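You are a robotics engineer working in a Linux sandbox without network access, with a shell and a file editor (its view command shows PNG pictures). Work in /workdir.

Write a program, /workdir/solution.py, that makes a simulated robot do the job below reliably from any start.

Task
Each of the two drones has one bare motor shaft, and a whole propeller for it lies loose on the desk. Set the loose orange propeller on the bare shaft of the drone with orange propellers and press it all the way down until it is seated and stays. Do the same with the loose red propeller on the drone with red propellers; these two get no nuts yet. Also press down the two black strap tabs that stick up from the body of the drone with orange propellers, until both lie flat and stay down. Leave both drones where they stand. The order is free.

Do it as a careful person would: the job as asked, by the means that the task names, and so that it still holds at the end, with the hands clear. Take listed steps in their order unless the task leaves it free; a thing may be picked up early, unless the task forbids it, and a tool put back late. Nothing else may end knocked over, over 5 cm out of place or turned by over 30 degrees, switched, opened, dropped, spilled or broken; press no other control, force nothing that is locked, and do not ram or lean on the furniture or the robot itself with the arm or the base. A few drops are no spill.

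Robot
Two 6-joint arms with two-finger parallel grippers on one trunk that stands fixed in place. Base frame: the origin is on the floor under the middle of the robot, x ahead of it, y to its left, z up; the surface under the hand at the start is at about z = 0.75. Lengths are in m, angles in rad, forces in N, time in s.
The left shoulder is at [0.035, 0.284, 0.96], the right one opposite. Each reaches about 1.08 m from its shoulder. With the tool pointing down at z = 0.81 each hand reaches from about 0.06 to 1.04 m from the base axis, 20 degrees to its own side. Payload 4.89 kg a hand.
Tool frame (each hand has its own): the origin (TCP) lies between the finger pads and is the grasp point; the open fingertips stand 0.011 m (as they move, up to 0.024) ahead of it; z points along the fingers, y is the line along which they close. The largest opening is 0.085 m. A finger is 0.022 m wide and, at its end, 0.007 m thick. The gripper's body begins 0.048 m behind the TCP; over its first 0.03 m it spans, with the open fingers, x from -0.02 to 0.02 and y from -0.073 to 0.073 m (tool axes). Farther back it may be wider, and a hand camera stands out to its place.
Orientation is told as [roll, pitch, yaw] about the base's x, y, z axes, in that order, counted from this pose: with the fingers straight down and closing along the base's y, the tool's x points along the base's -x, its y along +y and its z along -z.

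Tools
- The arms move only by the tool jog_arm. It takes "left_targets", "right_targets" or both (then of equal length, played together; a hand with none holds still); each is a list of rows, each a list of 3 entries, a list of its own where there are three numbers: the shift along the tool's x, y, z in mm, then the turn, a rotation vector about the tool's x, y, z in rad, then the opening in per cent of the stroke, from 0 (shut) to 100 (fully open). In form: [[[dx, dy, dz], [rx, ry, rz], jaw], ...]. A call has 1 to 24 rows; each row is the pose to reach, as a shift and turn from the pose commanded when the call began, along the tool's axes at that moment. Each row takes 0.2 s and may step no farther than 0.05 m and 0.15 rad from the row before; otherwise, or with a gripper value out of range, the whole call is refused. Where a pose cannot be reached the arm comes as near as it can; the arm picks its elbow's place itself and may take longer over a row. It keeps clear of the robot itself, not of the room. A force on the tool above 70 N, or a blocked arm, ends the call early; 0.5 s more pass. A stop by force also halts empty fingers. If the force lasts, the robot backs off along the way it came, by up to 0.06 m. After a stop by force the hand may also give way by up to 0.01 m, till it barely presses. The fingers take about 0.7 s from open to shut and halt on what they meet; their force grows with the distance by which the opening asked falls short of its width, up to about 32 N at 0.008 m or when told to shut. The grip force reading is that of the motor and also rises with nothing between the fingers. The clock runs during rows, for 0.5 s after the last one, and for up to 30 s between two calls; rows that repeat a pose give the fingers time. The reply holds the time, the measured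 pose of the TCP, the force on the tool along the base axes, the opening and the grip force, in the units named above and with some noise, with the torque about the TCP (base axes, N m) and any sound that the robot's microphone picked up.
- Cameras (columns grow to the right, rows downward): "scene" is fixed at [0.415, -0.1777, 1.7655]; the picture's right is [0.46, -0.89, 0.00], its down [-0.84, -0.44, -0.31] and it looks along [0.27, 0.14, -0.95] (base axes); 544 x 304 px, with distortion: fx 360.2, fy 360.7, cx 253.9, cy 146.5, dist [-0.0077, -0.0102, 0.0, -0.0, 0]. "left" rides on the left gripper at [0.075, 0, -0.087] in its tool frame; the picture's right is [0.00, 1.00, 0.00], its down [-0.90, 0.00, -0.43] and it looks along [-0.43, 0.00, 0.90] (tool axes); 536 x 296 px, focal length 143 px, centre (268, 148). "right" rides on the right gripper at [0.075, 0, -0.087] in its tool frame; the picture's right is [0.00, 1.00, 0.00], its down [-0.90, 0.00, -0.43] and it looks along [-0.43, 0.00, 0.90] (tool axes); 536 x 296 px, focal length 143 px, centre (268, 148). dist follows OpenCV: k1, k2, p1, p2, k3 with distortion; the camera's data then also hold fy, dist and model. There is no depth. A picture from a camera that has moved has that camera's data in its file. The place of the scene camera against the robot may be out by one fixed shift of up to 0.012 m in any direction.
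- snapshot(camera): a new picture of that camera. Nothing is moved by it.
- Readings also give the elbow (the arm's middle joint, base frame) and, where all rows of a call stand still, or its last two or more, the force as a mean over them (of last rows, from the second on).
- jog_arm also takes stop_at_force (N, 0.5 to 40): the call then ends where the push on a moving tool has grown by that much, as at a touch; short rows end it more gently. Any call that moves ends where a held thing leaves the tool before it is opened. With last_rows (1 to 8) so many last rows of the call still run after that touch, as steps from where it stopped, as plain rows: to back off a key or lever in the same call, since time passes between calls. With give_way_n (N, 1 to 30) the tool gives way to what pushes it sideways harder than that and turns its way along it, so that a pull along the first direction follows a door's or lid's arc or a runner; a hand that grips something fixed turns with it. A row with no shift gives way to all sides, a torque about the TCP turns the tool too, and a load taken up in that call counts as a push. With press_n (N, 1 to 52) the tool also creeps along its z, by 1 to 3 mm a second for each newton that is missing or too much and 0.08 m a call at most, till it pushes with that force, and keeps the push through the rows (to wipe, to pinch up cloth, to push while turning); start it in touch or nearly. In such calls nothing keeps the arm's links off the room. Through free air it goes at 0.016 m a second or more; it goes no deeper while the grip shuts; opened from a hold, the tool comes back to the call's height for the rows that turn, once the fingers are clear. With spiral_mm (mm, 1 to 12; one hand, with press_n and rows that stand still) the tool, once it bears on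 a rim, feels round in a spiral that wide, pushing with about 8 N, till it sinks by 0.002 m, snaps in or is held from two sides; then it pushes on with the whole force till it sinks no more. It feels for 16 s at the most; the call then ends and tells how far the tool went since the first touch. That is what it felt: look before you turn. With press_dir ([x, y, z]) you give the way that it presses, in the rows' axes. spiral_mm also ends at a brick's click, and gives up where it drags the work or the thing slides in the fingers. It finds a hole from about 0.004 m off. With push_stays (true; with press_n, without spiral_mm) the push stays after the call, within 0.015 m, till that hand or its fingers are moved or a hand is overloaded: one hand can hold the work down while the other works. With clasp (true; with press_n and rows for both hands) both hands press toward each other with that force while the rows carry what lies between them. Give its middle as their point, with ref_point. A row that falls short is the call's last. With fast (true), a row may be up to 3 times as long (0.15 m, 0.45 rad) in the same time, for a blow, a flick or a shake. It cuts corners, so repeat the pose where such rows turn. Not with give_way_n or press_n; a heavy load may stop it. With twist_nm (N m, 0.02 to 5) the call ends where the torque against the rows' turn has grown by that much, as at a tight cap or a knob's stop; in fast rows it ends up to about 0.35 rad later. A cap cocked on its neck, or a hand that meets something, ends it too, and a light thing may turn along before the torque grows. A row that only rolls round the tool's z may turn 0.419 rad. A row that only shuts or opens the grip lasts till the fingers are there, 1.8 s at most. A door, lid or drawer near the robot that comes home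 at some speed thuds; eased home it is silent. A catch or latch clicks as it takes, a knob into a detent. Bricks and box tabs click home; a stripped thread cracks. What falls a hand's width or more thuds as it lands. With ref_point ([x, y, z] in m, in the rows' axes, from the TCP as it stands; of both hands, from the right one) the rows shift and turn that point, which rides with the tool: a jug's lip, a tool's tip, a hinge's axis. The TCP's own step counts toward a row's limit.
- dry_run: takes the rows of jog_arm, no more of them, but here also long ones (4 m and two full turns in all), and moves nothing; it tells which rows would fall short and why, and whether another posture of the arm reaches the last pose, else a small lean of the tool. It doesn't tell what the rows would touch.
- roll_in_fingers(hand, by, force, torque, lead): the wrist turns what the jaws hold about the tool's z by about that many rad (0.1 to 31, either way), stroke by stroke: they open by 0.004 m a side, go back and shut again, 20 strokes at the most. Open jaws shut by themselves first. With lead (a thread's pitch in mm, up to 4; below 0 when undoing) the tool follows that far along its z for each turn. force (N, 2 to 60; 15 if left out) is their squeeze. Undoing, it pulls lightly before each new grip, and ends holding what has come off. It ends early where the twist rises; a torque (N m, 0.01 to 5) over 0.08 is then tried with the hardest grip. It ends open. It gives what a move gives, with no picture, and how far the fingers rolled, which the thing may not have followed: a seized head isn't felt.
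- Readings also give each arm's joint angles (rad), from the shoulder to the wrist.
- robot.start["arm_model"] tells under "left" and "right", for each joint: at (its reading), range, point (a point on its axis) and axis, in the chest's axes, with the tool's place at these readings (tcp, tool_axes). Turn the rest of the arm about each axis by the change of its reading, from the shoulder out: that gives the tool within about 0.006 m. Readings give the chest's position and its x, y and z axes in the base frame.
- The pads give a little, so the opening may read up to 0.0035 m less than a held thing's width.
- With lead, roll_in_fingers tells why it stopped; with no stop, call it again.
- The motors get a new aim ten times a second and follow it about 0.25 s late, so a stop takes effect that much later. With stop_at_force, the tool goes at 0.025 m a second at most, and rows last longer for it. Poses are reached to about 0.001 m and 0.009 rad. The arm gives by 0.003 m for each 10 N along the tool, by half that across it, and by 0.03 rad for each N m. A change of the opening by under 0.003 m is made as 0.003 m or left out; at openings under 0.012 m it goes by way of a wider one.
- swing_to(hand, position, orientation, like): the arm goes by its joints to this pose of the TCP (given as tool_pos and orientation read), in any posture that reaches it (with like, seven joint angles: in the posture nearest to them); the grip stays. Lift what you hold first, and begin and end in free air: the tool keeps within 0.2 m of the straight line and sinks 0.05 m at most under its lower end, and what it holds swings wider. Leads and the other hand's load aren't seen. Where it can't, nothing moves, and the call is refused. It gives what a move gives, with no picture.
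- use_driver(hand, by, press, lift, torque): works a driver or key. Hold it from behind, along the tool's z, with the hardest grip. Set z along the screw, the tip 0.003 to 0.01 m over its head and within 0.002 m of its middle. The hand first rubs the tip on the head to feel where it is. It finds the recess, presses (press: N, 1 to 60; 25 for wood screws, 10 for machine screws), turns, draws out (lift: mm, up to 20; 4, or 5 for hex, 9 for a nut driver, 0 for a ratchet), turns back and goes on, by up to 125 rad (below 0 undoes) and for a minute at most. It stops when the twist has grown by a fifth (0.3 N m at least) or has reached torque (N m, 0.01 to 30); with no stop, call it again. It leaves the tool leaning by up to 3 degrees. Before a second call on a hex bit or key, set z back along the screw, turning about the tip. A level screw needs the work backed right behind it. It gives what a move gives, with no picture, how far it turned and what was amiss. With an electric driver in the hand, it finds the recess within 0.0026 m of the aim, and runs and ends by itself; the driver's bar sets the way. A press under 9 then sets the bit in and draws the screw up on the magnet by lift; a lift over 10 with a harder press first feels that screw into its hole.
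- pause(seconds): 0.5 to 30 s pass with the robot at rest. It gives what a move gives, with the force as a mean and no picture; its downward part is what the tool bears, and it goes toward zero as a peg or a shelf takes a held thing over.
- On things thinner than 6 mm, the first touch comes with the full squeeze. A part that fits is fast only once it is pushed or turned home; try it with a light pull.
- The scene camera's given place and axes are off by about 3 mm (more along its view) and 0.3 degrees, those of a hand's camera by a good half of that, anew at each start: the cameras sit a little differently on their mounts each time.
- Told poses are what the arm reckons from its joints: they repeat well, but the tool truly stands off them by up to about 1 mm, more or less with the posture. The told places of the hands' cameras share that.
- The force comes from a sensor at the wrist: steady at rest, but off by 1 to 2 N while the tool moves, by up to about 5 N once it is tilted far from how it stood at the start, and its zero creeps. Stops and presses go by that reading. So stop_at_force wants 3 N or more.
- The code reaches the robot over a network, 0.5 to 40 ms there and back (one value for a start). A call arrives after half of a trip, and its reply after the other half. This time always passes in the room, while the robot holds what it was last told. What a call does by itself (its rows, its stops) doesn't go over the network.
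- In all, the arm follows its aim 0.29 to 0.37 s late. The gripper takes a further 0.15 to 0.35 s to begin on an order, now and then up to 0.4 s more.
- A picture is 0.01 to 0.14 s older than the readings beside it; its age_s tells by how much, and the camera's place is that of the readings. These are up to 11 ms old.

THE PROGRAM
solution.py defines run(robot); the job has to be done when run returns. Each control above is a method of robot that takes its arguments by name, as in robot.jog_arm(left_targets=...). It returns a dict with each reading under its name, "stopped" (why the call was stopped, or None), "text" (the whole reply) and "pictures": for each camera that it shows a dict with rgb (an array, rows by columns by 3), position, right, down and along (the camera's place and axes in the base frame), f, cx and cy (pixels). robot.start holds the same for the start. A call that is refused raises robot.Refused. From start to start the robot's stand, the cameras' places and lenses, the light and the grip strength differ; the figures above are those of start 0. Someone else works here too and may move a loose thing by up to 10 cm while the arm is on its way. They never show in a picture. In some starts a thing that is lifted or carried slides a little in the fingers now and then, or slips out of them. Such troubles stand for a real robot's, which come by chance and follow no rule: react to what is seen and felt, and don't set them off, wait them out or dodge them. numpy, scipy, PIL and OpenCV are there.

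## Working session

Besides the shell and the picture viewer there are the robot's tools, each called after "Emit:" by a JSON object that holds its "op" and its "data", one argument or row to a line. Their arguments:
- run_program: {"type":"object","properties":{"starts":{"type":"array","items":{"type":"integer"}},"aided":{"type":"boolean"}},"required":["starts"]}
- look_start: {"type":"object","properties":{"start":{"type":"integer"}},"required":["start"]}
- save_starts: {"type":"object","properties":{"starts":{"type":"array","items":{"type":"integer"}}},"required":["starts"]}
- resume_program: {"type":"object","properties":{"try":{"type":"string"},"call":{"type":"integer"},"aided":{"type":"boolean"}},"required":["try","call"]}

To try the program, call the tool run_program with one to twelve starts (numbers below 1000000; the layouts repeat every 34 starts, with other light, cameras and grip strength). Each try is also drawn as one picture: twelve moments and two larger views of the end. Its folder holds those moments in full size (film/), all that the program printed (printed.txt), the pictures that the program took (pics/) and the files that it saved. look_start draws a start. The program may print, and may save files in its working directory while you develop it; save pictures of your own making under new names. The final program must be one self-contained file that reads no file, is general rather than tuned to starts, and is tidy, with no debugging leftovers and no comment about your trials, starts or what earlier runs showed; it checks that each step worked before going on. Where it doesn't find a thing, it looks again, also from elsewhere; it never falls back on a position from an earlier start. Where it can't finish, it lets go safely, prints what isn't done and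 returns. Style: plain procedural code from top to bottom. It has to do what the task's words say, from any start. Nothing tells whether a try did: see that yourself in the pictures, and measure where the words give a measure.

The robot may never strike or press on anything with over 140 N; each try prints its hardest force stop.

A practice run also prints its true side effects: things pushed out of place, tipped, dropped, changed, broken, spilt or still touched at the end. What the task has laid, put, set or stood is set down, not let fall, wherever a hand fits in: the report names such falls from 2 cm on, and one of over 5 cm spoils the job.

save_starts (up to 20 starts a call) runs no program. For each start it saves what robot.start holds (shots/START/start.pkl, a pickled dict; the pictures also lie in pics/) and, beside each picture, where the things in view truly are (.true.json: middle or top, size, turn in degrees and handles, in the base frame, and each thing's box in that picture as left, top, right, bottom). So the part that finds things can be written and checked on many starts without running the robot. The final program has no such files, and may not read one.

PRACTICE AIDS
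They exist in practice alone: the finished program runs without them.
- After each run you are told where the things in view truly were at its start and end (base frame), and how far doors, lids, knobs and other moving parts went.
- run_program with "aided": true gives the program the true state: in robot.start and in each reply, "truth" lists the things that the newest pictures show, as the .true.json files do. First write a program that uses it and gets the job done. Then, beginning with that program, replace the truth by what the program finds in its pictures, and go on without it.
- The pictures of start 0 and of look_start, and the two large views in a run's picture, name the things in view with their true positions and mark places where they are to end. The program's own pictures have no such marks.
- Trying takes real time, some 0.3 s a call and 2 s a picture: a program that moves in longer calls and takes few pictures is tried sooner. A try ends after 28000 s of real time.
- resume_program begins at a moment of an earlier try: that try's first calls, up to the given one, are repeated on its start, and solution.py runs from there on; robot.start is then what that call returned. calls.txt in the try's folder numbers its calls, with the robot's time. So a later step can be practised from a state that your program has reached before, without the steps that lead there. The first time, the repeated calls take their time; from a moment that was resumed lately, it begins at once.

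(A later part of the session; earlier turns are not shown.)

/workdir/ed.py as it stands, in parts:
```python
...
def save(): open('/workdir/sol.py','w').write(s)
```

View /workdir/v.png

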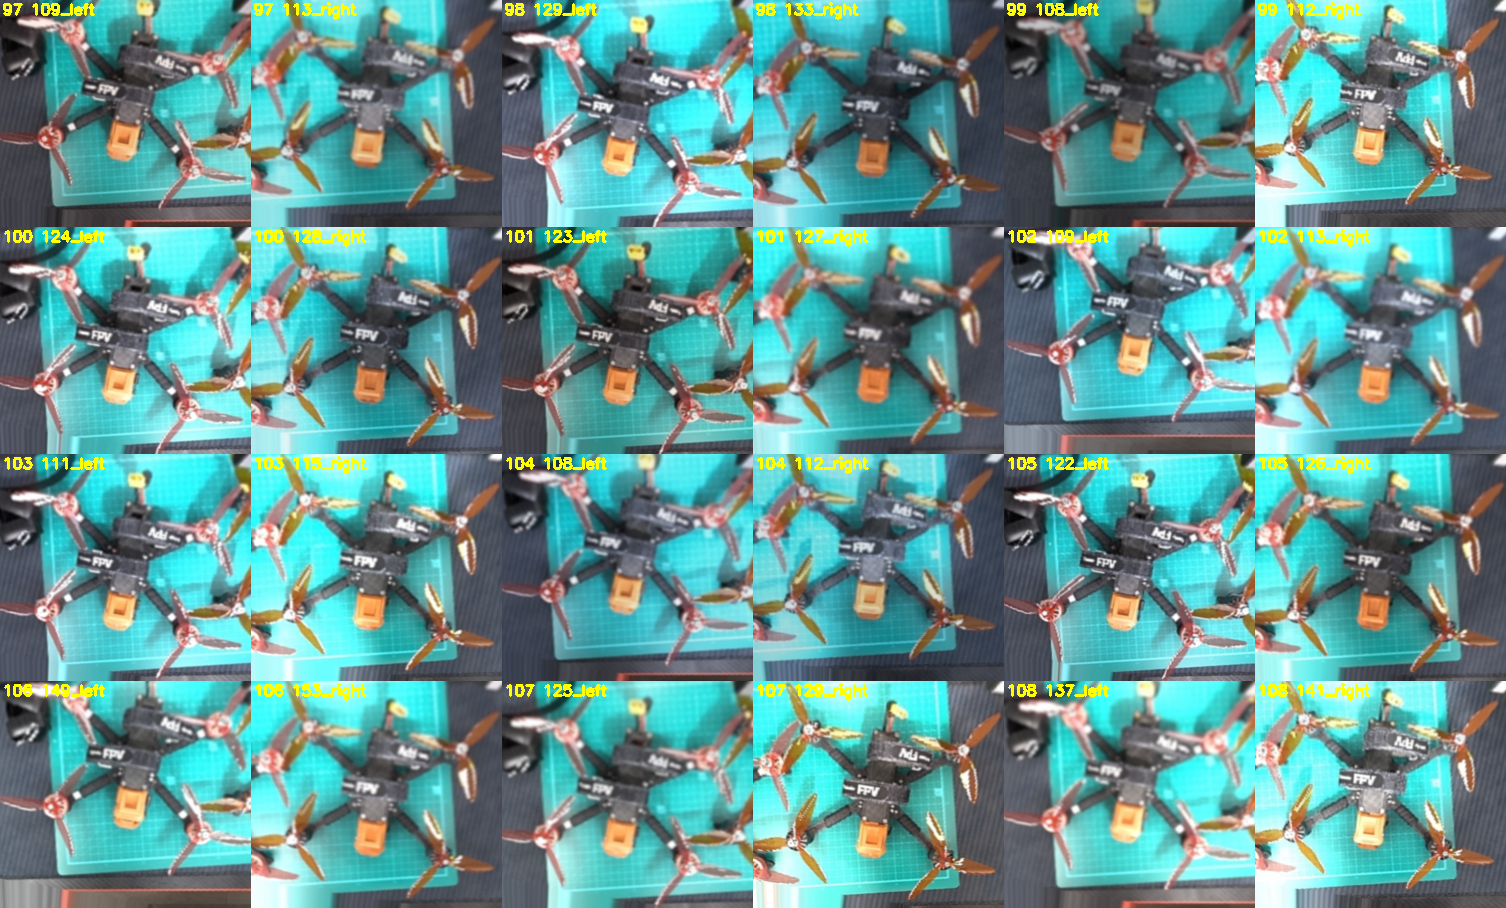

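Emit:
{"op": "run_program", "data": {
  "starts": [88,90]
}}

```text
start 88: the program ran to its end; ended at 202 s after 125 calls; force stops 0; side effects: none; picture: runs/109_start88/film.png
truly, at the start (base frame, m): amber drone nose port motor middle [0.695, -0.155, 0.776], turned to -0.0 degrees (shut 0.0, open 360.0); red drone nose starboard motor middle [0.715, 0.259, 0.776], turned to 0.0 degrees (shut 0.0, open 360.0); amber drone nose strap tab middle [0.789, -0.025, 0.808], turned to 70.0 degrees (shut 0.0, open 70.0); amber drone tail strap tab middle [0.814, -0.151, 0.817], turned to 70.0 degrees (shut 0.0, open 70.0); red nose port propeller middle [0.69, 0.069, 0.786], turned -89.0 degrees; red drone nose port motor middle [0.686, 0.081, 0.775], turned to 0.3 degrees (shut 0.0, open 360.0); red drone nose strap tab middle [0.777, 0.197, 0.796], turned to -0.0 degrees (shut 0.0, open 70.0); red drone nose battery strap middle [0.772, 0.172, 0.79], slid to -0.0 (shut -0.003, open 0.003); red-propeller drone middle [0.767, 0.159, 0.777], turned -99.0 degrees; amber nose starboard propeller middle [0.727, 0.038, 0.788], turned -90.0 degrees; amber drone nose starboard motor middle [0.723, 0.026, 0.776], turned to -0.1 degrees (shut 0.0, open 360.0); red drone tail strap tab middle [0.807, 0.115, 0.797], turned to -0.0 degrees (shut 0.0, open 70.0); red drone tail battery strap middle [0.812, 0.14, 0.792], slid to -0.0 (shut -0.003, open 0.003); amber nose port propeller middle [0.7, -0.346, 0.757], turned -90.0 degrees; red tail port propeller middle [0.814, 0.071, 0.786], turned -90.0 degrees; red drone power socket middle [0.865, 0.149, 0.807], turned to 8.0 degrees (shut -15.0, open 45.0)
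truly, at the end (base frame, m): amber drone nose port motor middle [0.696, -0.158, 0.774], turned to 20.0 degrees (shut 0.0, open 360.0); red drone nose starboard motor middle [0.717, 0.259, 0.776], turned to 1.6 degrees (shut 0.0, open 360.0); amber drone nose strap tab middle [0.781, -0.056, 0.811], turned to -0.0 degrees (shut 0.0, open 70.0); amber drone tail strap tab middle [0.818, -0.117, 0.812], turned to -0.0 degrees (shut 0.0, open 70.0); drone video goggles middle [0.743, -0.542, 0.801], turned -20.0 degrees; red nose starboard propeller middle [0.717, 0.248, 0.786], turned -52.0 degrees; tied strap bundle middle [0.831, 0.297, 0.77], turned -88.0 degrees; red drone nose strap tab middle [0.777, 0.197, 0.796], turned to -0.0 degrees (shut 0.0, open 70.0); amber nose port propeller middle [0.692, -0.173, 0.786], turned -102.0 degrees; padded pouch middle [0.87, -0.327, 0.77]; red drone nose battery strap middle [0.772, 0.172, 0.79], slid to -0.0 (shut -0.003, open 0.003); red tail starboard propeller middle [0.846, 0.248, 0.786], turned -90.0 degrees; yellow battery plug middle [0.899, 0.474, 0.754], turned -180.0 degrees; yellow battery black lead middle [0.893, 0.548, 0.758]; red drone tail starboard motor middle [0.849, 0.235, 0.776], turned to 1.1 degrees (shut 0.0, open 360.0); yellow battery red lead middle [0.901, 0.549, 0.762]
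truly, parts that move: amber drone nose port motor turns from 0 (shut) to 360 (open) degrees: -0 at the start, -0 to 21.9 on the way, 20 at the end; red drone nose starboard motor turns from 0 (shut) to 360 (open) degrees: 0 at the start, 0 to 1.6 on the way, 1.6 at the end; amber drone nose strap tab turns from 0 (shut) to 70 (open) degrees: 70 at the start, -0 to 70 on the way, -0 at the end; amber drone tail strap tab turns from 0 (shut) to 70 (open) degrees: 70 at the start, -0 to 70 on the way, -0 at the end; red drone nose port motor turns from 0 (shut) to 360 (open) degrees: 0.3 at the start, 0.3 to 0.3 on the way, 0.3 at the end; red drone nose strap tab turns from 0 (shut) to 70 (open) degrees: -0 at the start, -0 to -0 on the way, -0 at the end; red drone nose battery strap slides from -3 (shut) to 3 (open) mm: -0 at the start, -0 to -0 on the way, -0 at the end; amber drone nose starboard motor turns from 0 (shut) to 360 (open) degrees: -0.1 at the start, -4.6 to -0.1 on the way, -4.6 at the end
Both propellers are seated and both tabs lie flat.

start 90: the program ran to its end; ended at 285 s after 196 calls; force stops 0; side effects: none; picture: runs/109_start90/film.png
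truly, at the start (base frame, m): amber drone nose port motor middle [0.695, -0.205, 0.776], turned to -0.0 degrees (shut 0.0, open 360.0); red drone nose starboard motor middle [0.715, 0.209, 0.776], turned to 0.0 degrees (shut 0.0, open 360.0); amber drone nose strap tab middle [0.789, -0.075, 0.808], turned to 70.0 degrees (shut 0.0, open 70.0); amber drone tail strap tab middle [0.814, -0.201, 0.817], turned to 70.0 degrees (shut 0.0, open 70.0); amber nose port propeller middle [0.7, -0.396, 0.757], turned -90.0 degrees; red nose port propeller middle [0.69, 0.019, 0.786], turned -89.0 degrees; padded pouch middle [0.87, -0.377, 0.77]; amber tail port propeller middle [0.818, -0.221, 0.788], turned -90.0 degrees; drone video goggles middle [0.743, -0.592, 0.801], turned -20.0 degrees; red drone nose port motor middle [0.686, 0.031, 0.775], turned to 0.3 degrees (shut 0.0, open 360.0); red drone nose strap tab middle [0.777, 0.147, 0.796], turned to -0.0 degrees (shut 0.0, open 70.0); amber drone tail port motor middle [0.827, -0.228, 0.776], turned to -0.0 degrees (shut 0.0, open 360.0); red drone nose battery strap middle [0.772, 0.122, 0.79], slid to -0.0 (shut -0.003, open 0.003); red-propeller drone middle [0.767, 0.109, 0.777], turned -99.0 degrees; amber drone nose battery strap middle [0.781, -0.13, 0.797], slid to -0.0 (shut -0.003, open 0.003); amber drone tail battery strap middle [0.823, -0.146, 0.797], slid to -0.0 (shut -0.003, open 0.003)
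truly, at the end (base frame, m): amber drone nose port motor middle [0.697, -0.206, 0.774], turned to -1.1 degrees (shut 0.0, open 360.0); red drone nose starboard motor middle [0.717, 0.21, 0.776], turned to -14.8 degrees (shut 0.0, open 360.0); amber drone nose strap tab middle [0.783, -0.105, 0.811], turned to -0.0 degrees (shut 0.0, open 70.0); amber drone tail strap tab middle [0.82, -0.166, 0.812], turned to -0.0 degrees (shut 0.0, open 70.0); drone video goggles middle [0.743, -0.592, 0.801], turned -20.0 degrees; amber nose port propeller middle [0.693, -0.221, 0.786], turned -102.0 degrees; red nose starboard propeller middle [0.716, 0.198, 0.786], turned -54.0 degrees; padded pouch middle [0.87, -0.377, 0.77]; propeller nut middle [0.829, -0.225, 0.798], turned -88.0 degrees; amber tail port propeller middle [0.82, -0.218, 0.79], turned -88.0 degrees; yellow battery black lead middle [0.893, 0.498, 0.758]; tied strap bundle middle [0.831, 0.247, 0.77], turned -88.0 degrees; amber drone tail port motor middle [0.83, -0.225, 0.778], turned to -0.0 degrees (shut 0.0, open 360.0); yellow battery red lead middle [0.901, 0.499, 0.762]; yellow battery plug middle [0.899, 0.424, 0.754], turned -180.0 degrees; red drone nose strap tab middle [0.777, 0.147, 0.796], turned to -0.0 degrees (shut 0.0, open 70.0)
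truly, parts that move: amber drone nose port motor turns from 0 (shut) to 360 (open) degrees: -0 at the start, -1.1 to -0 on the way, -1.1 at the end; red drone nose starboard motor turns from 0 (shut) to 360 (open) degrees: 0 at the start, -16 to 0 on the way, -14.8 at the end; amber drone nose strap tab turns from 0 (shut) to 70 (open) degrees: 70 at the start, -0 to 70 on the way, -0 at the end; amber drone tail strap tab turns from 0 (shut) to 70 (open) degrees: 70 at the start, -0 to 70 on the way, -0 at the end; red drone nose port motor turns from 0 (shut) to 360 (open) degrees: 0.3 at the start, 0.3 to 0.3 on the way, 0.3 at the end; red drone nose strap tab turns from 0 (shut) to 70 (open) degrees: -0 at the start, -0 to -0 on the way, -0 at the end; amber drone tail port motor turns from 0 (shut) to 360 (open) degrees: -0 at the start, -0 to -0 on the way, -0 at the end; red drone nose battery strap slides from -3 (shut) to 3 (open) mm: -0 at the start, -0 to -0 on the way, -0 at the end
Both propellers are seated and both tabs lie flat.
```

```bash
cd /workdir && cat sheet.py | head -30; cat > sh2.py <<'E'
import sys,glob,numpy as np,cv2
from PIL import Image
fs=[f for d in sys.argv[1:] for f in sorted(glob.glob(f'runs/{d}/pics/*.png'),key=lambda f:int(f.split('/')[-1].split('_')[0])) if '/000' not in f]
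tiles=[]
for f in fs:
    im=cv2.resize(np.array(Image.open(f).convert('RGB'))[40:220,148:388],(160,120),interpolation=cv2.INTER_AREA)
    cv2.putText(im,f.split('start')[1].split('/')[0]+':'+f.split('/')[-1][:5],(2,11),0,0.38,(255,255,0),1); tiles.append(im)
while len(tiles)%10: tiles.append(tiles[0]*0)
Image.fromarray(np.vstack([np.hstack(tiles[i:i+10]) for i in range(0,len(tiles),10)])).save('v.png')
E
python sh2.py 109_start90
```

```text
import glob,os,sys
from PIL import Image,ImageDraw
def sheet(d,out,W=200,H=150,cols=8):
    fs=sorted(f for f in glob.glob(f'{d}/pics/*.png') if not os.path.basename(f).startswith('000'))
    rows=(len(fs)+cols-1)//cols
    sh=Image.new('RGB',(cols*W,rows*H))
    for i,f in enumerate(fs):
        im=Image.open(f).convert('RGB').crop((268-120,30,268+120,210)).resize((W,H))
        ImageDraw.Draw(im).text((2,2),os.path.basename(f)[:-4],fill=(255,255,0))
        sh.paste(im,((i%cols)*W,(i//cols)*H))
    sh.save(out)
for a in sys.argv[1:]:
    d=sorted(glob.glob(f'runs/*_start{a}'))[-1]
    sheet(d,f'sheet_{a}.png')
```

View /workdir/v.png

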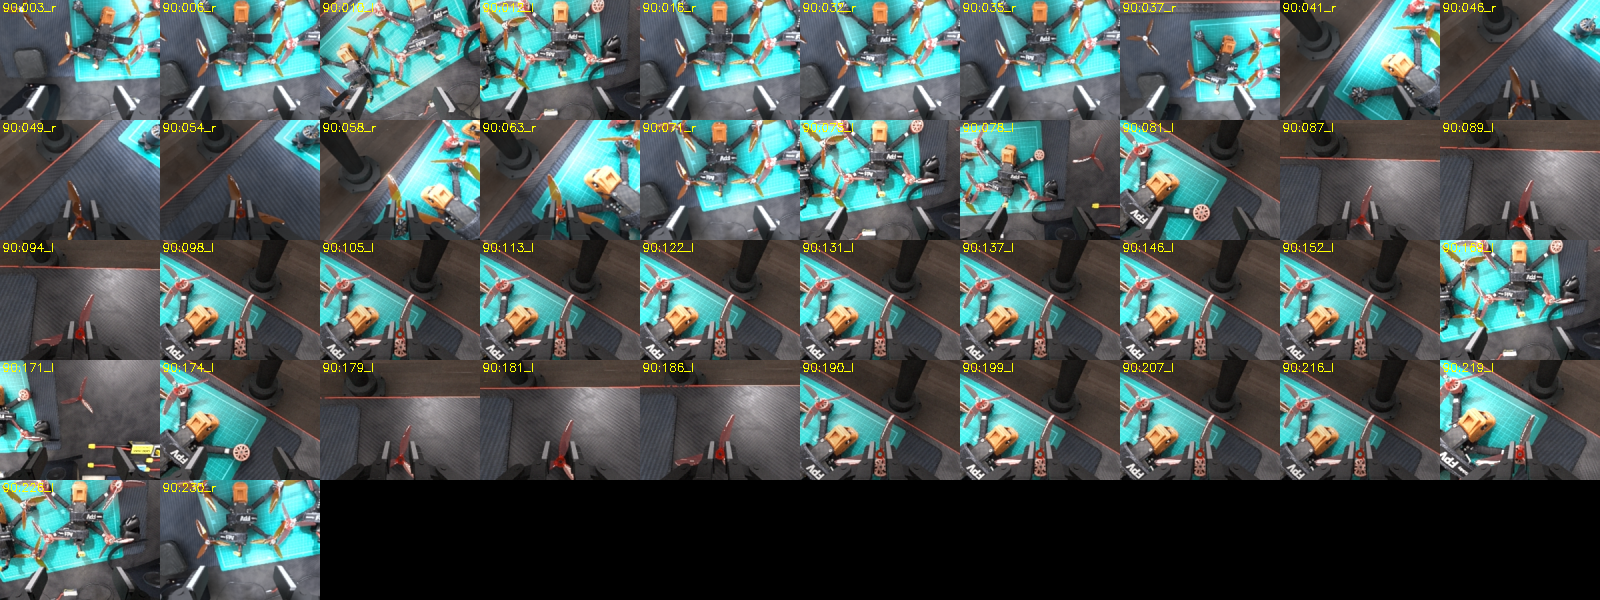

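Emit:
{"op": "run_program", "data": {
  "starts": [109,110,111,112,113,114,115,116,117,118,119,120]
}}

```text
start 109: the program ran to its end; ended at 1141 s after 855 calls; force stops 0; side effects: amber drone prop2 tipped; picture: runs/110_start109/film.png
truly, at the start (base frame, m): amber drone nose port motor middle [0.695, -0.205, 0.776], turned to -0.0 degrees (shut 0.0, open 360.0); red drone nose starboard motor middle [0.715, 0.209, 0.776], turned to 0.0 degrees (shut 0.0, open 360.0); amber drone nose strap tab middle [0.789, -0.075, 0.808], turned to 70.0 degrees (shut 0.0, open 70.0); amber drone tail strap tab middle [0.814, -0.201, 0.817], turned to 70.0 degrees (shut 0.0, open 70.0); amber nose port propeller middle [0.7, -0.396, 0.757], turned -90.0 degrees; amber drone nose battery strap middle [0.781, -0.13, 0.797], slid to -0.0 (shut -0.003, open 0.003); amber tail port propeller middle [0.818, -0.221, 0.788], turned -90.0 degrees; amber-propeller drone middle [0.775, -0.126, 0.777], turned -99.0 degrees; red drone nose strap tab middle [0.777, 0.147, 0.796], turned to -0.0 degrees (shut 0.0, open 70.0); amber drone tail battery strap middle [0.823, -0.146, 0.797], slid to -0.0 (shut -0.003, open 0.003); red drone nose battery strap middle [0.772, 0.122, 0.79], slid to -0.0 (shut -0.003, open 0.003); amber nose starboard propeller middle [0.727, -0.012, 0.788], turned -90.0 degrees; desk pad middle [0.775, -0.097, 0.751], turned -89.0 degrees; red nose port propeller middle [0.69, 0.019, 0.786], turned -89.0 degrees; amber drone nose starboard motor middle [0.723, -0.024, 0.776], turned to -0.1 degrees (shut 0.0, open 360.0); red-propeller drone middle [0.767, 0.109, 0.777], turned -99.0 degrees
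truly, at the end (base frame, m): amber drone nose port motor middle [0.695, -0.206, 0.774], turned to -0.4 degrees (shut 0.0, open 360.0); red drone nose starboard motor middle [0.717, 0.209, 0.776], turned to 5.9 degrees (shut 0.0, open 360.0); amber drone nose strap tab middle [0.782, -0.107, 0.811], turned to -0.0 degrees (shut 0.0, open 70.0); amber drone tail strap tab middle [0.818, -0.168, 0.812], turned to -0.0 degrees (shut 0.0, open 70.0); drone video goggles middle [0.743, -0.592, 0.801], turned -20.0 degrees; amber nose port propeller middle [0.681, -0.223, 0.779], turned -155.0 degrees; red nose starboard propeller middle [0.716, 0.197, 0.786], turned -54.0 degrees; padded pouch middle [0.87, -0.377, 0.77]; propeller nut middle [0.827, -0.227, 0.798], turned -89.0 degrees; amber tail port propeller middle [0.818, -0.22, 0.79], turned -89.0 degrees; tied strap bundle middle [0.831, 0.247, 0.77], turned -88.0 degrees; yellow battery black lead middle [0.893, 0.498, 0.758]; amber drone tail port motor middle [0.828, -0.227, 0.778], turned to 0.0 degrees (shut 0.0, open 360.0); yellow battery red lead middle [0.901, 0.499, 0.762]; yellow battery plug middle [0.899, 0.424, 0.754], turned -180.0 degrees; red drone nose strap tab middle [0.777, 0.147, 0.796], turned to -0.0 degrees (shut 0.0, open 70.0)
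truly, parts that move: amber drone nose port motor turns from 0 (shut) to 360 (open) degrees: -0 at the start, -0.4 to -0 on the way, -0.4 at the end; red drone nose starboard motor turns from 0 (shut) to 360 (open) degrees: 0 at the start, -4.8 to 5.9 on the way, 5.9 at the end; amber drone nose strap tab turns from 0 (shut) to 70 (open) degrees: 70 at the start, -0 to 70 on the way, -0 at the end; amber drone tail strap tab turns from 0 (shut) to 70 (open) degrees: 70 at the start, -0 to 70 on the way, -0 at the end; amber drone nose battery strap slides from -3 (shut) to 3 (open) mm: -0 at the start, -0 to 0.3 on the way, 0.3 at the end; red drone nose strap tab turns from 0 (shut) to 70 (open) degrees: -0 at the start, -0 to -0 on the way, -0 at the end; amber drone tail battery strap slides from -3 (shut) to 3 (open) mm: -0 at the start, -0 to 0.1 on the way, 0 at the end; red drone nose battery strap slides from -3 (shut) to 3 (open) mm: -0 at the start, -0 to -0 on the way, -0 at the end
Not done: the orange propeller is not seated

start 110: the program ran to its end; ended at 177 s after 107 calls; force stops 0; side effects: none; picture: runs/110_start110/film.png
truly, at the start (base frame, m): amber drone nose port motor middle [0.745, -0.255, 0.776], turned to -0.0 degrees (shut 0.0, open 360.0); red drone nose starboard motor middle [0.765, 0.159, 0.776], turned to 0.0 degrees (shut 0.0, open 360.0); amber drone nose strap tab middle [0.839, -0.125, 0.808], turned to 70.0 degrees (shut 0.0, open 70.0); amber drone tail strap tab middle [0.864, -0.251, 0.817], turned to 70.0 degrees (shut 0.0, open 70.0); red nose port propeller middle [0.74, -0.031, 0.786], turned -89.0 degrees; red drone nose port motor middle [0.736, -0.019, 0.775], turned to 0.3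 degrees (shut 0.0, open 360.0); red drone nose strap tab middle [0.827, 0.097, 0.796], turned to -0.0 degrees (shut 0.0, open 70.0); red drone nose battery strap middle [0.822, 0.072, 0.79], slid to -0.0 (shut -0.003, open 0.003); amber nose port propeller middle [0.75, -0.446, 0.757], turned -90.0 degrees; red-propeller drone middle [0.817, 0.059, 0.777], turned -99.0 degrees; amber nose starboard propeller middle [0.777, -0.062, 0.788], turned -90.0 degrees; red drone tail strap tab middle [0.857, 0.015, 0.797], turned to -0.0 degrees (shut 0.0, open 70.0); red drone tail battery strap middle [0.861, 0.04, 0.792], slid to -0.0 (shut -0.003, open 0.003); red nose starboard propeller middle [0.763, 0.321, 0.754], turned -90.0 degrees; red tail port propeller middle [0.864, -0.029, 0.786], turned -90.0 degrees; red tail starboard propeller middle [0.894, 0.149, 0.786], turned -90.0 degrees
truly, at the end (base frame, m): amber drone nose port motor middle [0.747, -0.257, 0.774], turned to 2.3 degrees (shut 0.0, open 360.0); red drone nose starboard motor middle [0.767, 0.16, 0.776], turned to 4.3 degrees (shut 0.0, open 360.0); amber drone nose strap tab middle [0.832, -0.155, 0.811], turned to -0.0 degrees (shut 0.0, open 70.0); amber drone tail strap tab middle [0.869, -0.215, 0.812], turned to -0.0 degrees (shut 0.0, open 70.0); amber nose port propeller middle [0.743, -0.272, 0.786], turned -102.0 degrees; drone video goggles middle [0.793, -0.642, 0.801], turned -20.0 degrees; propeller nut middle [0.88, -0.274, 0.798], turned -88.0 degrees; red nose starboard propeller middle [0.767, 0.149, 0.786], turned -53.0 degrees; amber tail port propeller middle [0.87, -0.268, 0.79], turned -88.0 degrees; padded pouch middle [0.92, -0.427, 0.77]; amber drone tail port motor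 middle [0.881, -0.274, 0.778], turned to -0.0 degrees (shut 0.0, open 360.0); amber drone nose battery strap middle [0.83, -0.178, 0.798], slid to 0.0002 (shut -0.003, open 0.003); amber-propeller drone middle [0.825, -0.174, 0.777], turned -97.0 degrees
truly, parts that move: amber drone nose port motor turns from 0 (shut) to 360 (open) degrees: -0 at the start, -0 to 6.8 on the way, 2.3 at the end; red drone nose starboard motor turns from 0 (shut) to 360 (open) degrees: 0 at the start, 0 to 4.3 on the way, 4.3 at the end; amber drone nose strap tab turns from 0 (shut) to 70 (open) degrees: 70 at the start, -0 to 70 on the way, -0 at the end; amber drone tail strap tab turns from 0 (shut) to 70 (open) degrees: 70 at the start, -0 to 70 on the way, -0 at the end; red drone nose port motor turns from 0 (shut) to 360 (open) degrees: 0.3 at the start, 0.3 to 0.3 on the way, 0.3 at the end; red drone nose strap tab turns from 0 (shut) to 70 (open) degrees: -0 at the start, -0 to -0 on the way, -0 at the end; red drone nose battery strap slides from -3 (shut) to 3 (open) mm: -0 at the start, -0 to -0 on the way, -0 at the end; red drone tail strap tab turns from 0 (shut) to 70 (open) degrees: -0 at the start, -0 to -0 on the way, -0 at the end
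Both propellers are seated and both tabs lie flat.

start 111: the program ran to its end; ended at 172 s after 100 calls; force stops 0; side effects: none; picture: runs/110_start111/film.png
truly, at the start (base frame, m): amber drone nose port motor middle [0.695, -0.155, 0.776], turned to -0.0 degrees (shut 0.0, open 360.0); red drone nose starboard motor middle [0.715, 0.259, 0.776], turned to 0.0 degrees (shut 0.0, open 360.0); amber drone nose strap tab middle [0.789, -0.025, 0.808], turned to 70.0 degrees (shut 0.0, open 70.0); amber drone tail strap tab middle [0.814, -0.151, 0.817], turned to 70.0 degrees (shut 0.0, open 70.0); red nose port propeller middle [0.69, 0.069, 0.786], turned -89.0 degrees; red drone nose port motor middle [0.686, 0.081, 0.775], turned to 0.3 degrees (shut 0.0, open 360.0); amber nose starboard propeller middle [0.727, 0.038, 0.788], turned -90.0 degrees; red drone nose battery strap middle [0.772, 0.172, 0.79], slid to -0.0 (shut -0.003, open 0.003); red drone nose strap tab middle [0.777, 0.197, 0.796], turned to -0.0 degrees (shut 0.0, open 70.0); amber drone nose starboard motor middle [0.723, 0.026, 0.776], turned to -0.1 degrees (shut 0.0, open 360.0); red-propeller drone middle [0.767, 0.159, 0.777], turned -99.0 degrees; amber nose port propeller middle [0.7, -0.346, 0.757], turned -90.0 degrees; red drone tail strap tab middle [0.807, 0.115, 0.797], turned to -0.0 degrees (shut 0.0, open 70.0); red drone tail battery strap middle [0.811, 0.14, 0.792], slid to -0.0 (shut -0.003, open 0.003); red tail port propeller middle [0.814, 0.071, 0.786], turned -90.0 degrees; green craft mat middle [0.786, 0.049, 0.754], turned -86.0 degrees
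truly, at the end (base frame, m): amber drone nose port motor middle [0.699, -0.157, 0.776], turned to -5.7 degrees (shut 0.0, open 360.0); red drone nose starboard motor middle [0.718, 0.26, 0.776], turned to 2.1 degrees (shut 0.0, open 360.0); amber drone nose strap tab middle [0.785, -0.055, 0.81], turned to -0.0 degrees (shut 0.0, open 70.0); amber drone tail strap tab middle [0.822, -0.114, 0.81], turned to -0.0 degrees (shut 0.0, open 70.0); drone video goggles middle [0.743, -0.542, 0.801], turned -20.0 degrees; red nose starboard propeller middle [0.718, 0.249, 0.786], turned -51.0 degrees; tied strap bundle middle [0.831, 0.297, 0.77], turned -88.0 degrees; red drone nose strap tab middle [0.777, 0.196, 0.796], turned to -0.0 degrees (shut 0.0, open 70.0); amber nose port propeller middle [0.696, -0.172, 0.788], turned -102.0 degrees; padded pouch middle [0.87, -0.327, 0.77]; red drone nose battery strap middle [0.772, 0.171, 0.79], slid to -0.0 (shut -0.003, open 0.003); yellow battery plug middle [0.899, 0.474, 0.754], turned -180.0 degrees; red tail starboard propeller middle [0.847, 0.246, 0.786], turned -92.0 degrees; yellow battery black lead middle [0.893, 0.549, 0.758]; yellow battery red lead middle [0.901, 0.549, 0.762]; red drone tail starboard motor middle [0.849, 0.233, 0.776], turned to -0.2 degrees (shut 0.0, open 360.0)
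truly, parts that move: amber drone nose port motor turns from 0 (shut) to 360 (open) degrees: -0 at the start, -5.7 to -0 on the way, -5.7 at the end; red drone nose starboard motor turns from 0 (shut) to 360 (open) degrees: 0 at the start, -1.1 to 2.1 on the way, 2.1 at the end; amber drone nose strap tab turns from 0 (shut) to 70 (open) degrees: 70 at the start, -0 to 70 on the way, -0 at the end; amber drone tail strap tab turns from 0 (shut) to 70 (open) degrees: 70 at the start, -0 to 70 on the way, -0 at the end; red drone nose port motor turns from 0 (shut) to 360 (open) degrees: 0.3 at the start, 0.3 to 0.3 on the way, 0.3 at the end; red drone nose battery strap slides from -3 (shut) to 3 (open) mm: -0 at the start, -0 to -0 on the way, -0 at the end; red drone nose strap tab turns from 0 (shut) to 70 (open) degrees: -0 at the start, -0 to -0 on the way, -0 at the end; amber drone nose starboard motor turns from 0 (shut) to 360 (open) degrees: -0.1 at the start, -3 to -0 on the way, -3 at the end
Both propellers are seated and both tabs lie flat.

start 112: the program ran to its end; ended at 165 s after 97 calls; force stops 0; side effects: none; picture: runs/110_start112/film.png
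truly, at the start (base frame, m): amber drone nose port motor middle [0.745, -0.205, 0.776], turned to -0.0 degrees (shut 0.0, open 360.0); red drone nose starboard motor middle [0.765, 0.209, 0.776], turned to 0.0 degrees (shut 0.0, open 360.0); amber drone nose strap tab middle [0.839, -0.075, 0.808], turned to 70.0 degrees (shut 0.0, open 70.0); amber drone tail strap tab middle [0.864, -0.201, 0.817], turned to 70.0 degrees (shut 0.0, open 70.0); amber nose port propeller middle [0.75, -0.396, 0.757], turned -90.0 degrees; amber tail port propeller middle [0.868, -0.221, 0.788], turned -90.0 degrees; amber drone nose battery strap middle [0.831, -0.13, 0.797], slid to -0.0 (shut -0.003, open 0.003); amber drone tail port motor middle [0.877, -0.228, 0.776], turned to -0.0 degrees (shut 0.0, open 360.0); amber drone tail battery strap middle [0.873, -0.146, 0.797], slid to -0.0 (shut -0.003, open 0.003); amber-propeller drone middle [0.825, -0.126, 0.777], turned -99.0 degrees; red nose port propeller middle [0.74, 0.019, 0.786], turned -89.0 degrees; padded pouch middle [0.92, -0.377, 0.77]; amber drone power socket middle [0.921, -0.149, 0.805], turned to 32.0 degrees (shut -15.0, open 45.0); red drone nose port motor middle [0.736, 0.031, 0.775], turned to 0.3 degrees (shut 0.0, open 360.0); amber drone power wires middle [0.91, -0.141, 0.787], turned to -0.0 degrees (shut -10.0, open 10.0); desk pad middle [0.825, -0.097, 0.751], turned -89.0 degrees
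truly, at the end (base frame, m): amber drone nose port motor middle [0.745, -0.206, 0.774], turned to -7.0 degrees (shut 0.0, open 360.0); red drone nose starboard motor middle [0.766, 0.209, 0.776], turned to 1.1 degrees (shut 0.0, open 360.0); amber drone nose strap tab middle [0.833, -0.106, 0.811], turned to -0.0 degrees (shut 0.0, open 70.0); amber drone tail strap tab middle [0.868, -0.167, 0.812], turned to -0.0 degrees (shut 0.0, open 70.0); drone video goggles middle [0.793, -0.592, 0.801], turned -20.0 degrees; amber nose port propeller middle [0.741, -0.221, 0.786], turned -102.0 degrees; red nose starboard propeller middle [0.766, 0.198, 0.786], turned -55.0 degrees; padded pouch middle [0.92, -0.377, 0.77]; propeller nut middle [0.878, -0.227, 0.798], turned -89.0 degrees; amber tail port propeller middle [0.868, -0.22, 0.79], turned -89.0 degrees; tied strap bundle middle [0.881, 0.247, 0.77], turned -88.0 degrees
truly, parts that move: amber drone nose port motor turns from 0 (shut) to 360 (open) degrees: -0 at the start, -7 to -0 on the way, -7 at the end; red drone nose starboard motor turns from 0 (shut) to 360 (open) degrees: 0 at the start, 0 to 1.1 on the way, 1.1 at the end; amber drone nose strap tab turns from 0 (shut) to 70 (open) degrees: 70 at the start, -0 to 70 on the way, -0 at the end; amber drone tail strap tab turns from 0 (shut) to 70 (open) degrees: 70 at the start, -0 to 70 on the way, -0 at the end; amber drone nose battery strap slides from -3 (shut) to 3 (open) mm: -0 at the start, -0 to 0.3 on the way, 0.3 at the end; amber drone tail port motor turns from 0 (shut) to 360 (open) degrees: -0 at the start, -0 to -0 on the way, -0 at the end; amber drone tail battery strap slides from -3 (shut) to 3 (open) mm: -0 at the start, -0 to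 0.1 on the way, 0.1 at the end; amber drone power socket turns from -15 (shut) to 45 (open) degrees: 32 at the start, 32 to 32 on the way, 32 at the end
Both propellers are seated and both tabs lie flat.

start 113: the program ran to its end; ended at 152 s after 89 calls; force stops 0; side effects: none; picture: runs/110_start113/film.png
truly, at the start (base frame, m): amber drone nose port motor middle [0.695, -0.205, 0.776], turned to -0.0 degrees (shut 0.0, open 360.0); red drone nose starboard motor middle [0.715, 0.209, 0.776], turned to 0.0 degrees (shut 0.0, open 360.0); amber drone nose strap tab middle [0.789, -0.075, 0.808], turned to 70.0 degrees (shut 0.0, open 70.0); amber drone tail strap tab middle [0.814, -0.201, 0.817], turned to 70.0 degrees (shut 0.0, open 70.0); amber nose port propeller middle [0.7, -0.396, 0.757], turned -90.0 degrees; red drone nose strap tab middle [0.777, 0.147, 0.796], turned to -0.0 degrees (shut 0.0, open 70.0); red drone nose battery strap middle [0.772, 0.122, 0.79], slid to -0.0 (shut -0.003, open 0.003); drone video goggles middle [0.743, -0.592, 0.801], turned -20.0 degrees; red nose port propeller middle [0.69, 0.019, 0.786], turned -89.0 degrees; amber tail port propeller middle [0.818, -0.221, 0.788], turned -90.0 degrees; padded pouch middle [0.87, -0.377, 0.77]; red-propeller drone middle [0.767, 0.109, 0.777], turned -99.0 degrees; red drone nose port motor middle [0.686, 0.031, 0.775], turned to 0.3 degrees (shut 0.0, open 360.0); red drone tail battery strap middle [0.811, 0.09, 0.792], slid to -0.0 (shut -0.003, open 0.003); red drone tail strap tab middle [0.807, 0.065, 0.797], turned to -0.0 degrees (shut 0.0, open 70.0); red tail starboard propeller middle [0.844, 0.199, 0.786], turned -90.0 degrees
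truly, at the end (base frame, m): amber drone nose port motor middle [0.698, -0.208, 0.776], turned to -6.0 degrees (shut 0.0, open 360.0); red drone nose starboard motor middle [0.717, 0.209, 0.776], turned to 4.1 degrees (shut 0.0, open 360.0); amber drone nose strap tab middle [0.784, -0.105, 0.81], turned to -0.0 degrees (shut 0.0, open 70.0); amber drone tail strap tab middle [0.822, -0.165, 0.81], turned to -0.0 degrees (shut 0.0, open 70.0); drone video goggles middle [0.743, -0.592, 0.801], turned -20.0 degrees; amber nose port propeller middle [0.695, -0.223, 0.788], turned -101.0 degrees; red nose starboard propeller middle [0.717, 0.198, 0.786], turned -52.0 degrees; padded pouch middle [0.87, -0.377, 0.77]; propeller nut middle [0.832, -0.224, 0.795], turned -87.0 degrees; amber tail port propeller middle [0.822, -0.218, 0.788], turned -87.0 degrees; tied strap bundle middle [0.831, 0.247, 0.77], turned -88.0 degrees; yellow battery black lead middle [0.893, 0.499, 0.758]; yellow battery red lead middle [0.901, 0.499, 0.762]; amber drone tail port motor middle [0.832, -0.224, 0.776], turned to -0.0 degrees (shut 0.0, open 360.0); yellow battery plug middle [0.899, 0.424, 0.754], turned -180.0 degrees; red drone nose strap tab middle [0.777, 0.146, 0.796], turned to -0.0 degrees (shut 0.0, open 70.0)
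truly, parts that move: amber drone nose port motor turns from 0 (shut) to 360 (open) degrees: -0 at the start, -6 to -0 on the way, -6 at the end; red drone nose starboard motor turns from 0 (shut) to 360 (open) degrees: 0 at the start, 0 to 4.1 on the way, 4.1 at the end; amber drone nose strap tab turns from 0 (shut) to 70 (open) degrees: 70 at the start, -0 to 70 on the way, -0 at the end; amber drone tail strap tab turns from 0 (shut) to 70 (open) degrees: 70 at the start, -0 to 70 on the way, -0 at the end; red drone nose strap tab turns from 0 (shut) to 70 (open) degrees: -0 at the start, -0 to -0 on the way, -0 at the end; red drone nose battery strap slides from -3 (shut) to 3 (open) mm: -0 at the start, -0 to -0 on the way, -0 at the end; red drone nose port motor turns from 0 (shut) to 360 (open) degrees: 0.3 at the start, 0.3 to 0.3 on the way, 0.3 at the end; red drone tail battery strap slides from -3 (shut) to 3 (open) mm: -0 at the start, -0 to -0 on the way, -0 at the end
Both propellers are seated and both tabs lie flat.

start 114: the program ran to its end; ended at 158 s after 96 calls; force stops 0; side effects: none; picture: runs/110_start114/film.png
truly, at the start (base frame, m): amber drone nose port motor middle [0.745, -0.255, 0.776], turned to -0.0 degrees (shut 0.0, open 360.0); red drone nose starboard motor middle [0.765, 0.159, 0.776], turned to 0.0 degrees (shut 0.0, open 360.0); amber drone nose strap tab middle [0.839, -0.125, 0.808], turned to 70.0 degrees (shut 0.0, open 70.0); amber drone tail strap tab middle [0.864, -0.251, 0.817], turned to 70.0 degrees (shut 0.0, open 70.0); amber nose port propeller middle [0.75, -0.446, 0.757], turned -90.0 degrees; amber tail port propeller middle [0.868, -0.271, 0.788], turned -90.0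 degrees; amber drone tail port motor middle [0.877, -0.278, 0.776], turned to -0.0 degrees (shut 0.0, open 360.0); amber drone nose battery strap middle [0.831, -0.18, 0.797], slid to -0.0 (shut -0.003, open 0.003); red nose port propeller middle [0.74, -0.031, 0.786], turned -89.0 degrees; padded pouch middle [0.92, -0.427, 0.77]; amber drone tail battery strap middle [0.873, -0.196, 0.797], slid to -0.0 (shut -0.003, open 0.003); red drone nose port motor middle [0.736, -0.019, 0.775], turned to 0.3 degrees (shut 0.0, open 360.0); amber-propeller drone middle [0.825, -0.176, 0.777], turned -99.0 degrees; amber drone power socket middle [0.921, -0.199, 0.805], turned to 32.0 degrees (shut -15.0, open 45.0); red drone nose strap tab middle [0.827, 0.097, 0.796], turned to -0.0 degrees (shut 0.0, open 70.0); red drone nose battery strap middle [0.822, 0.072, 0.79], slid to -0.0 (shut -0.003, open 0.003)
truly, at the end (base frame, m): amber drone nose port motor middle [0.746, -0.256, 0.774], turned to -2.2 degrees (shut 0.0, open 360.0); red drone nose starboard motor middle [0.766, 0.159, 0.776], turned to 0.5 degrees (shut 0.0, open 360.0); amber drone nose strap tab middle [0.833, -0.156, 0.811], turned to -0.0 degrees (shut 0.0, open 70.0); amber drone tail strap tab middle [0.869, -0.217, 0.812], turned to -0.0 degrees (shut 0.0, open 70.0); amber nose port propeller middle [0.742, -0.271, 0.786], turned -100.0 degrees; drone video goggles middle [0.793, -0.642, 0.801], turned -20.0 degrees; propeller nut middle [0.878, -0.276, 0.798], turned -89.0 degrees; amber tail port propeller middle [0.869, -0.27, 0.79], turned -89.0 degrees; red nose starboard propeller middle [0.765, 0.148, 0.786], turned -58.0 degrees; amber drone tail port motor middle [0.879, -0.276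, 0.778], turned to -0.0 degrees (shut 0.0, open 360.0); padded pouch middle [0.92, -0.427, 0.77]; amber drone nose battery strap middle [0.83, -0.179, 0.798], slid to 0.0009 (shut -0.003, open 0.003); amber-propeller drone middle [0.825, -0.175, 0.777], turned -98.0 degrees
truly, parts that move: amber drone nose port motor turns from 0 (shut) to 360 (open) degrees: -0 at the start, -2.2 to -0 on the way, -2.2 at the end; red drone nose starboard motor turns from 0 (shut) to 360 (open) degrees: 0 at the start, -0.2 to 0.5 on the way, 0.5 at the end; amber drone nose strap tab turns from 0 (shut) to 70 (open) degrees: 70 at the start, -0 to 70 on the way, -0 at the end; amber drone tail strap tab turns from 0 (shut) to 70 (open) degrees: 70 at the start, -0 to 70 on the way, -0 at the end; amber drone tail port motor turns from 0 (shut) to 360 (open) degrees: -0 at the start, -0 to -0 on the way, -0 at the end; amber drone nose battery strap slides from -3 (shut) to 3 (open) mm: -0 at the start, -0 to 0.9 on the way, 0.9 at the end; amber drone tail battery strap slides from -3 (shut) to 3 (open) mm: -0 at the start, -0 to 0.2 on the way, 0.2 at the end; red drone nose port motor turns from 0 (shut) to 360 (open) degrees: 0.3 at the start, 0.3 to 0.3 on the way, 0.3 at the end
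Both propellers are seated and both tabs lie flat.

start 115: the program ran to its end; ended at 155 s after 91 calls; force stops 0; side effects: none; picture: runs/110_start115/film.png
truly, at the start (base frame, m): amber drone nose port motor middle [0.695, -0.155, 0.776], turned to -0.0 degrees (shut 0.0, open 360.0); red drone nose starboard motor middle [0.715, 0.259, 0.776], turned to 0.0 degrees (shut 0.0, open 360.0); amber drone nose strap tab middle [0.789, -0.025, 0.808], turned to 70.0 degrees (shut 0.0, open 70.0); amber drone tail strap tab middle [0.814, -0.151, 0.817], turned to 70.0 degrees (shut 0.0, open 70.0); amber nose port propeller middle [0.7, -0.346, 0.757], turned -90.0 degrees; red drone nose strap tab middle [0.777, 0.197, 0.796], turned to -0.0 degrees (shut 0.0, open 70.0); amber tail port propeller middle [0.818, -0.171, 0.788], turned -90.0 degrees; red drone nose battery strap middle [0.772, 0.172, 0.79], slid to -0.0 (shut -0.003, open 0.003); amber drone tail port motor middle [0.827, -0.178, 0.776], turned to -0.0 degrees (shut 0.0, open 360.0); red nose starboard propeller middle [0.713, 0.421, 0.754], turned -90.0 degrees; padded pouch middle [0.87, -0.327, 0.77]; tied strap bundle middle [0.831, 0.297, 0.77], turned -88.0 degrees; red tail starboard propeller middle [0.845, 0.249, 0.786], turned -90.0 degrees; drone video goggles middle [0.743, -0.542, 0.801], turned -20.0 degrees; red-propeller drone middle [0.767, 0.159, 0.777], turned -99.0 degrees; red drone tail starboard motor middle [0.847, 0.237, 0.776], turned to -0.3 degrees (shut 0.0, open 360.0)
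truly, at the end (base frame, m): amber drone nose port motor middle [0.696, -0.156, 0.774], turned to -2.3 degrees (shut 0.0, open 360.0); red drone nose starboard motor middle [0.716, 0.26, 0.776], turned to 2.5 degrees (shut 0.0, open 360.0); amber drone nose strap tab middle [0.782, -0.056, 0.811], turned to -0.0 degrees (shut 0.0, open 70.0); amber drone tail strap tab middle [0.819, -0.116, 0.812], turned to -0.0 degrees (shut 0.0, open 70.0); drone video goggles middle [0.743, -0.542, 0.801], turned -20.0 degrees; red nose starboard propeller middle [0.716, 0.248, 0.786], turned -52.0 degrees; tied strap bundle middle [0.831, 0.297, 0.77], turned -88.0 degrees; red drone nose strap tab middle [0.777, 0.197, 0.796], turned to -0.0 degrees (shut 0.0, open 70.0); amber nose port propeller middle [0.692, -0.171, 0.786], turned -102.0 degrees; padded pouch middle [0.87, -0.327, 0.77]; red drone nose battery strap middle [0.772, 0.172, 0.79], slid to -0.0 (shut -0.003, open 0.003); red tail starboard propeller middle [0.845, 0.248, 0.786], turned -90.0 degrees; yellow battery plug middle [0.899, 0.474, 0.754], turned -180.0 degrees; yellow battery black lead middle [0.893, 0.548, 0.758]; red drone tail starboard motor middle [0.848, 0.235, 0.776], turned to 0.7 degrees (shut 0.0, open 360.0); yellow battery red lead middle [0.901, 0.549, 0.762]
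truly, parts that move: amber drone nose port motor turns from 0 (shut) to 360 (open) degrees: -0 at the start, -2.3 to -0 on the way, -2.3 at the end; red drone nose starboard motor turns from 0 (shut) to 360 (open) degrees: 0 at the start, 0 to 2.5 on the way, 2.5 at the end; amber drone nose strap tab turns from 0 (shut) to 70 (open) degrees: 70 at the start, -0 to 70 on the way, -0 at the end; amber drone tail strap tab turns from 0 (shut) to 70 (open) degrees: 70 at the start, -0 to 70 on the way, -0 at the end; red drone nose strap tab turns from 0 (shut) to 70 (open) degrees: -0 at the start, -0 to -0 on the way, -0 at the end; red drone nose battery strap slides from -3 (shut) to 3 (open) mm: -0 at the start, -0 to -0 on the way, -0 at the end; amber drone tail port motor turns from 0 (shut) to 360 (open) degrees: -0 at the start, -0 to -0 on the way, -0 at the end; red drone tail starboard motor turns from 0 (shut) to 360 (open) degrees: -0.3 at the start, -0.3 to 0.7 on the way, 0.7 at the end
Both propellers are seated and both tabs lie flat.

start 116: the program ran to its end; ended at 244 s after 142 calls; force stops 0; side effects: none; picture: runs/110_start116/film.png
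truly, at the start (base frame, m): amber drone nose port motor middle [0.745, -0.205, 0.776], turned to -0.0 degrees (shut 0.0, open 360.0); red drone nose starboard motor middle [0.765, 0.209, 0.776], turned to 0.0 degrees (shut 0.0, open 360.0); amber drone nose strap tab middle [0.839, -0.075, 0.808], turned to 70.0 degrees (shut 0.0, open 70.0); amber drone tail strap tab middle [0.864, -0.201, 0.817], turned to 70.0 degrees (shut 0.0, open 70.0); red drone nose strap tab middle [0.827, 0.147, 0.796], turned to -0.0 degrees (shut 0.0, open 70.0); red drone nose battery strap middle [0.822, 0.122, 0.79], slid to -0.0 (shut -0.003, open 0.003); red nose port propeller middle [0.74, 0.019, 0.786], turned -89.0 degrees; red nose starboard propeller middle [0.763, 0.371, 0.754], turned -90.0 degrees; red drone nose port motor middle [0.736, 0.031, 0.775], turned to 0.3 degrees (shut 0.0, open 360.0); red-propeller drone middle [0.817, 0.109, 0.777], turned -99.0 degrees; amber nose port propeller middle [0.75, -0.396, 0.757], turned -90.0 degrees; red drone tail battery strap middle [0.861, 0.09, 0.792], slid to -0.0 (shut -0.003, open 0.003); tied strap bundle middle [0.881, 0.246, 0.77], turned -88.0 degrees; red tail starboard propeller middle [0.894, 0.199, 0.786], turned -90.0 degrees; red drone tail strap tab middle [0.857, 0.065, 0.797], turned to -0.0 degrees (shut 0.0, open 70.0); red drone tail starboard motor middle [0.897, 0.187, 0.776], turned to -0.3 degrees (shut 0.0, open 360.0)
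truly, at the end (base frame, m): amber drone nose port motor middle [0.749, -0.208, 0.776], turned to -4.7 degrees (shut 0.0, open 360.0); red drone nose starboard motor middle [0.771, 0.211, 0.776], turned to 7.7 degrees (shut 0.0, open 360.0); amber drone nose strap tab middle [0.834, -0.105, 0.81], turned to -0.0 degrees (shut 0.0, open 70.0); amber drone tail strap tab middle [0.872, -0.165, 0.81], turned to -0.0 degrees (shut 0.0, open 70.0); drone video goggles middle [0.793, -0.592, 0.801], turned -20.0 degrees; amber nose port propeller middle [0.746, -0.223, 0.788], turned -101.0 degrees; red nose starboard propeller middle [0.77, 0.2, 0.786], turned -52.0 degrees; padded pouch middle [0.92, -0.377, 0.77]; propeller nut middle [0.883, -0.224, 0.795], turned -87.0 degrees; amber tail port propeller middle [0.873, -0.218, 0.788], turned -87.0 degrees; tied strap bundle middle [0.881, 0.247, 0.77], turned -88.0 degrees
truly, parts that move: amber drone nose port motor turns from 0 (shut) to 360 (open) degrees: -0 at the start, -4.7 to -0 on the way, -4.7 at the end; red drone nose starboard motor turns from 0 (shut) to 360 (open) degrees: 0 at the start, -1.2 to 7.7 on the way, 7.7 at the end; amber drone nose strap tab turns from 0 (shut) to 70 (open) degrees: 70 at the start, -0 to 70 on the way, -0 at the end; amber drone tail strap tab turns from 0 (shut) to 70 (open) degrees: 70 at the start, -0 to 70 on the way, -0 at the end; red drone nose strap tab turns from 0 (shut) to 70 (open) degrees: -0 at the start, -0 to -0 on the way, -0 at the end; red drone nose battery strap slides from -3 (shut) to 3 (open) mm: -0 at the start, -0 to -0 on the way, -0 at the end; red drone nose port motor turns from 0 (shut) to 360 (open) degrees: 0.3 at the start, 0.3 to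 0.6 on the way, 0.6 at the end; red drone tail battery strap slides from -3 (shut) to 3 (open) mm: -0 at the start, -0 to -0 on the way, -0 at the end
Both propellers are seated and both tabs lie flat.

start 117: the program ran to its end; ended at 266 s after 186 calls; force stops 0; side effects: none; picture: runs/110_start117/film.png
truly, at the start (base frame, m): amber drone nose port motor middle [0.695, -0.205, 0.776], turned to -0.0 degrees (shut 0.0, open 360.0); red drone nose starboard motor middle [0.715, 0.209, 0.776], turned to 0.0 degrees (shut 0.0, open 360.0); amber drone nose strap tab middle [0.789, -0.075, 0.808], turned to 70.0 degrees (shut 0.0, open 70.0); amber drone tail strap tab middle [0.814, -0.201, 0.817], turned to 70.0 degrees (shut 0.0, open 70.0); red drone nose strap tab middle [0.777, 0.147, 0.796], turned to -0.0 degrees (shut 0.0, open 70.0); red nose port propeller middle [0.69, 0.019, 0.786], turned -89.0 degrees; red drone nose battery strap middle [0.772, 0.122, 0.79], slid to -0.0 (shut -0.003, open 0.003); red drone nose port motor middle [0.686, 0.031, 0.775], turned to 0.3 degrees (shut 0.0, open 360.0); red-propeller drone middle [0.767, 0.109, 0.777], turned -99.0 degrees; red drone tail battery strap middle [0.811, 0.09, 0.792], slid to -0.0 (shut -0.003, open 0.003); red drone tail strap tab middle [0.807, 0.065, 0.797], turned to -0.0 degrees (shut 0.0, open 70.0); amber nose starboard propeller middle [0.727, -0.012, 0.788], turned -90.0 degrees; amber drone nose starboard motor middle [0.723, -0.024, 0.776], turned to -0.1 degrees (shut 0.0, open 360.0); red tail starboard propeller middle [0.844, 0.199, 0.786], turned -90.0 degrees; red drone power socket middle [0.865, 0.099, 0.807], turned to 8.0 degrees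 (shut -15.0, open 45.0); red drone tail starboard motor middle [0.847, 0.187, 0.776], turned to -0.3 degrees (shut 0.0, open 360.0)
truly, at the end (base frame, m): amber drone nose port motor middle [0.696, -0.206, 0.774], turned to -0.1 degrees (shut 0.0, open 360.0); red drone nose starboard motor middle [0.717, 0.209, 0.776], turned to -1.6 degrees (shut 0.0, open 360.0); amber drone nose strap tab middle [0.782, -0.106, 0.811], turned to -0.0 degrees (shut 0.0, open 70.0); amber drone tail strap tab middle [0.82, -0.167, 0.812], turned to -0.0 degrees (shut 0.0, open 70.0); drone video goggles middle [0.743, -0.592, 0.801], turned -20.0 degrees; amber nose port propeller middle [0.692, -0.222, 0.786], turned -101.0 degrees; red nose starboard propeller middle [0.716, 0.198, 0.786], turned -54.0 degrees; padded pouch middle [0.87, -0.377, 0.77]; propeller nut middle [0.829, -0.226, 0.798], turned -89.0 degrees; amber tail port propeller middle [0.819, -0.219, 0.79], turned -89.0 degrees; tied strap bundle middle [0.831, 0.247, 0.77], turned -88.0 degrees; yellow battery black lead middle [0.893, 0.498, 0.758]; amber drone tail port motor middle [0.829, -0.226, 0.778], turned to 0.0 degrees (shut 0.0, open 360.0); yellow battery red lead middle [0.901, 0.499, 0.762]; yellow battery plug middle [0.899, 0.424, 0.754], turned -180.0 degrees; red drone nose strap tab middle [0.777, 0.147, 0.796], turned to -0.0 degrees (shut 0.0, open 70.0)
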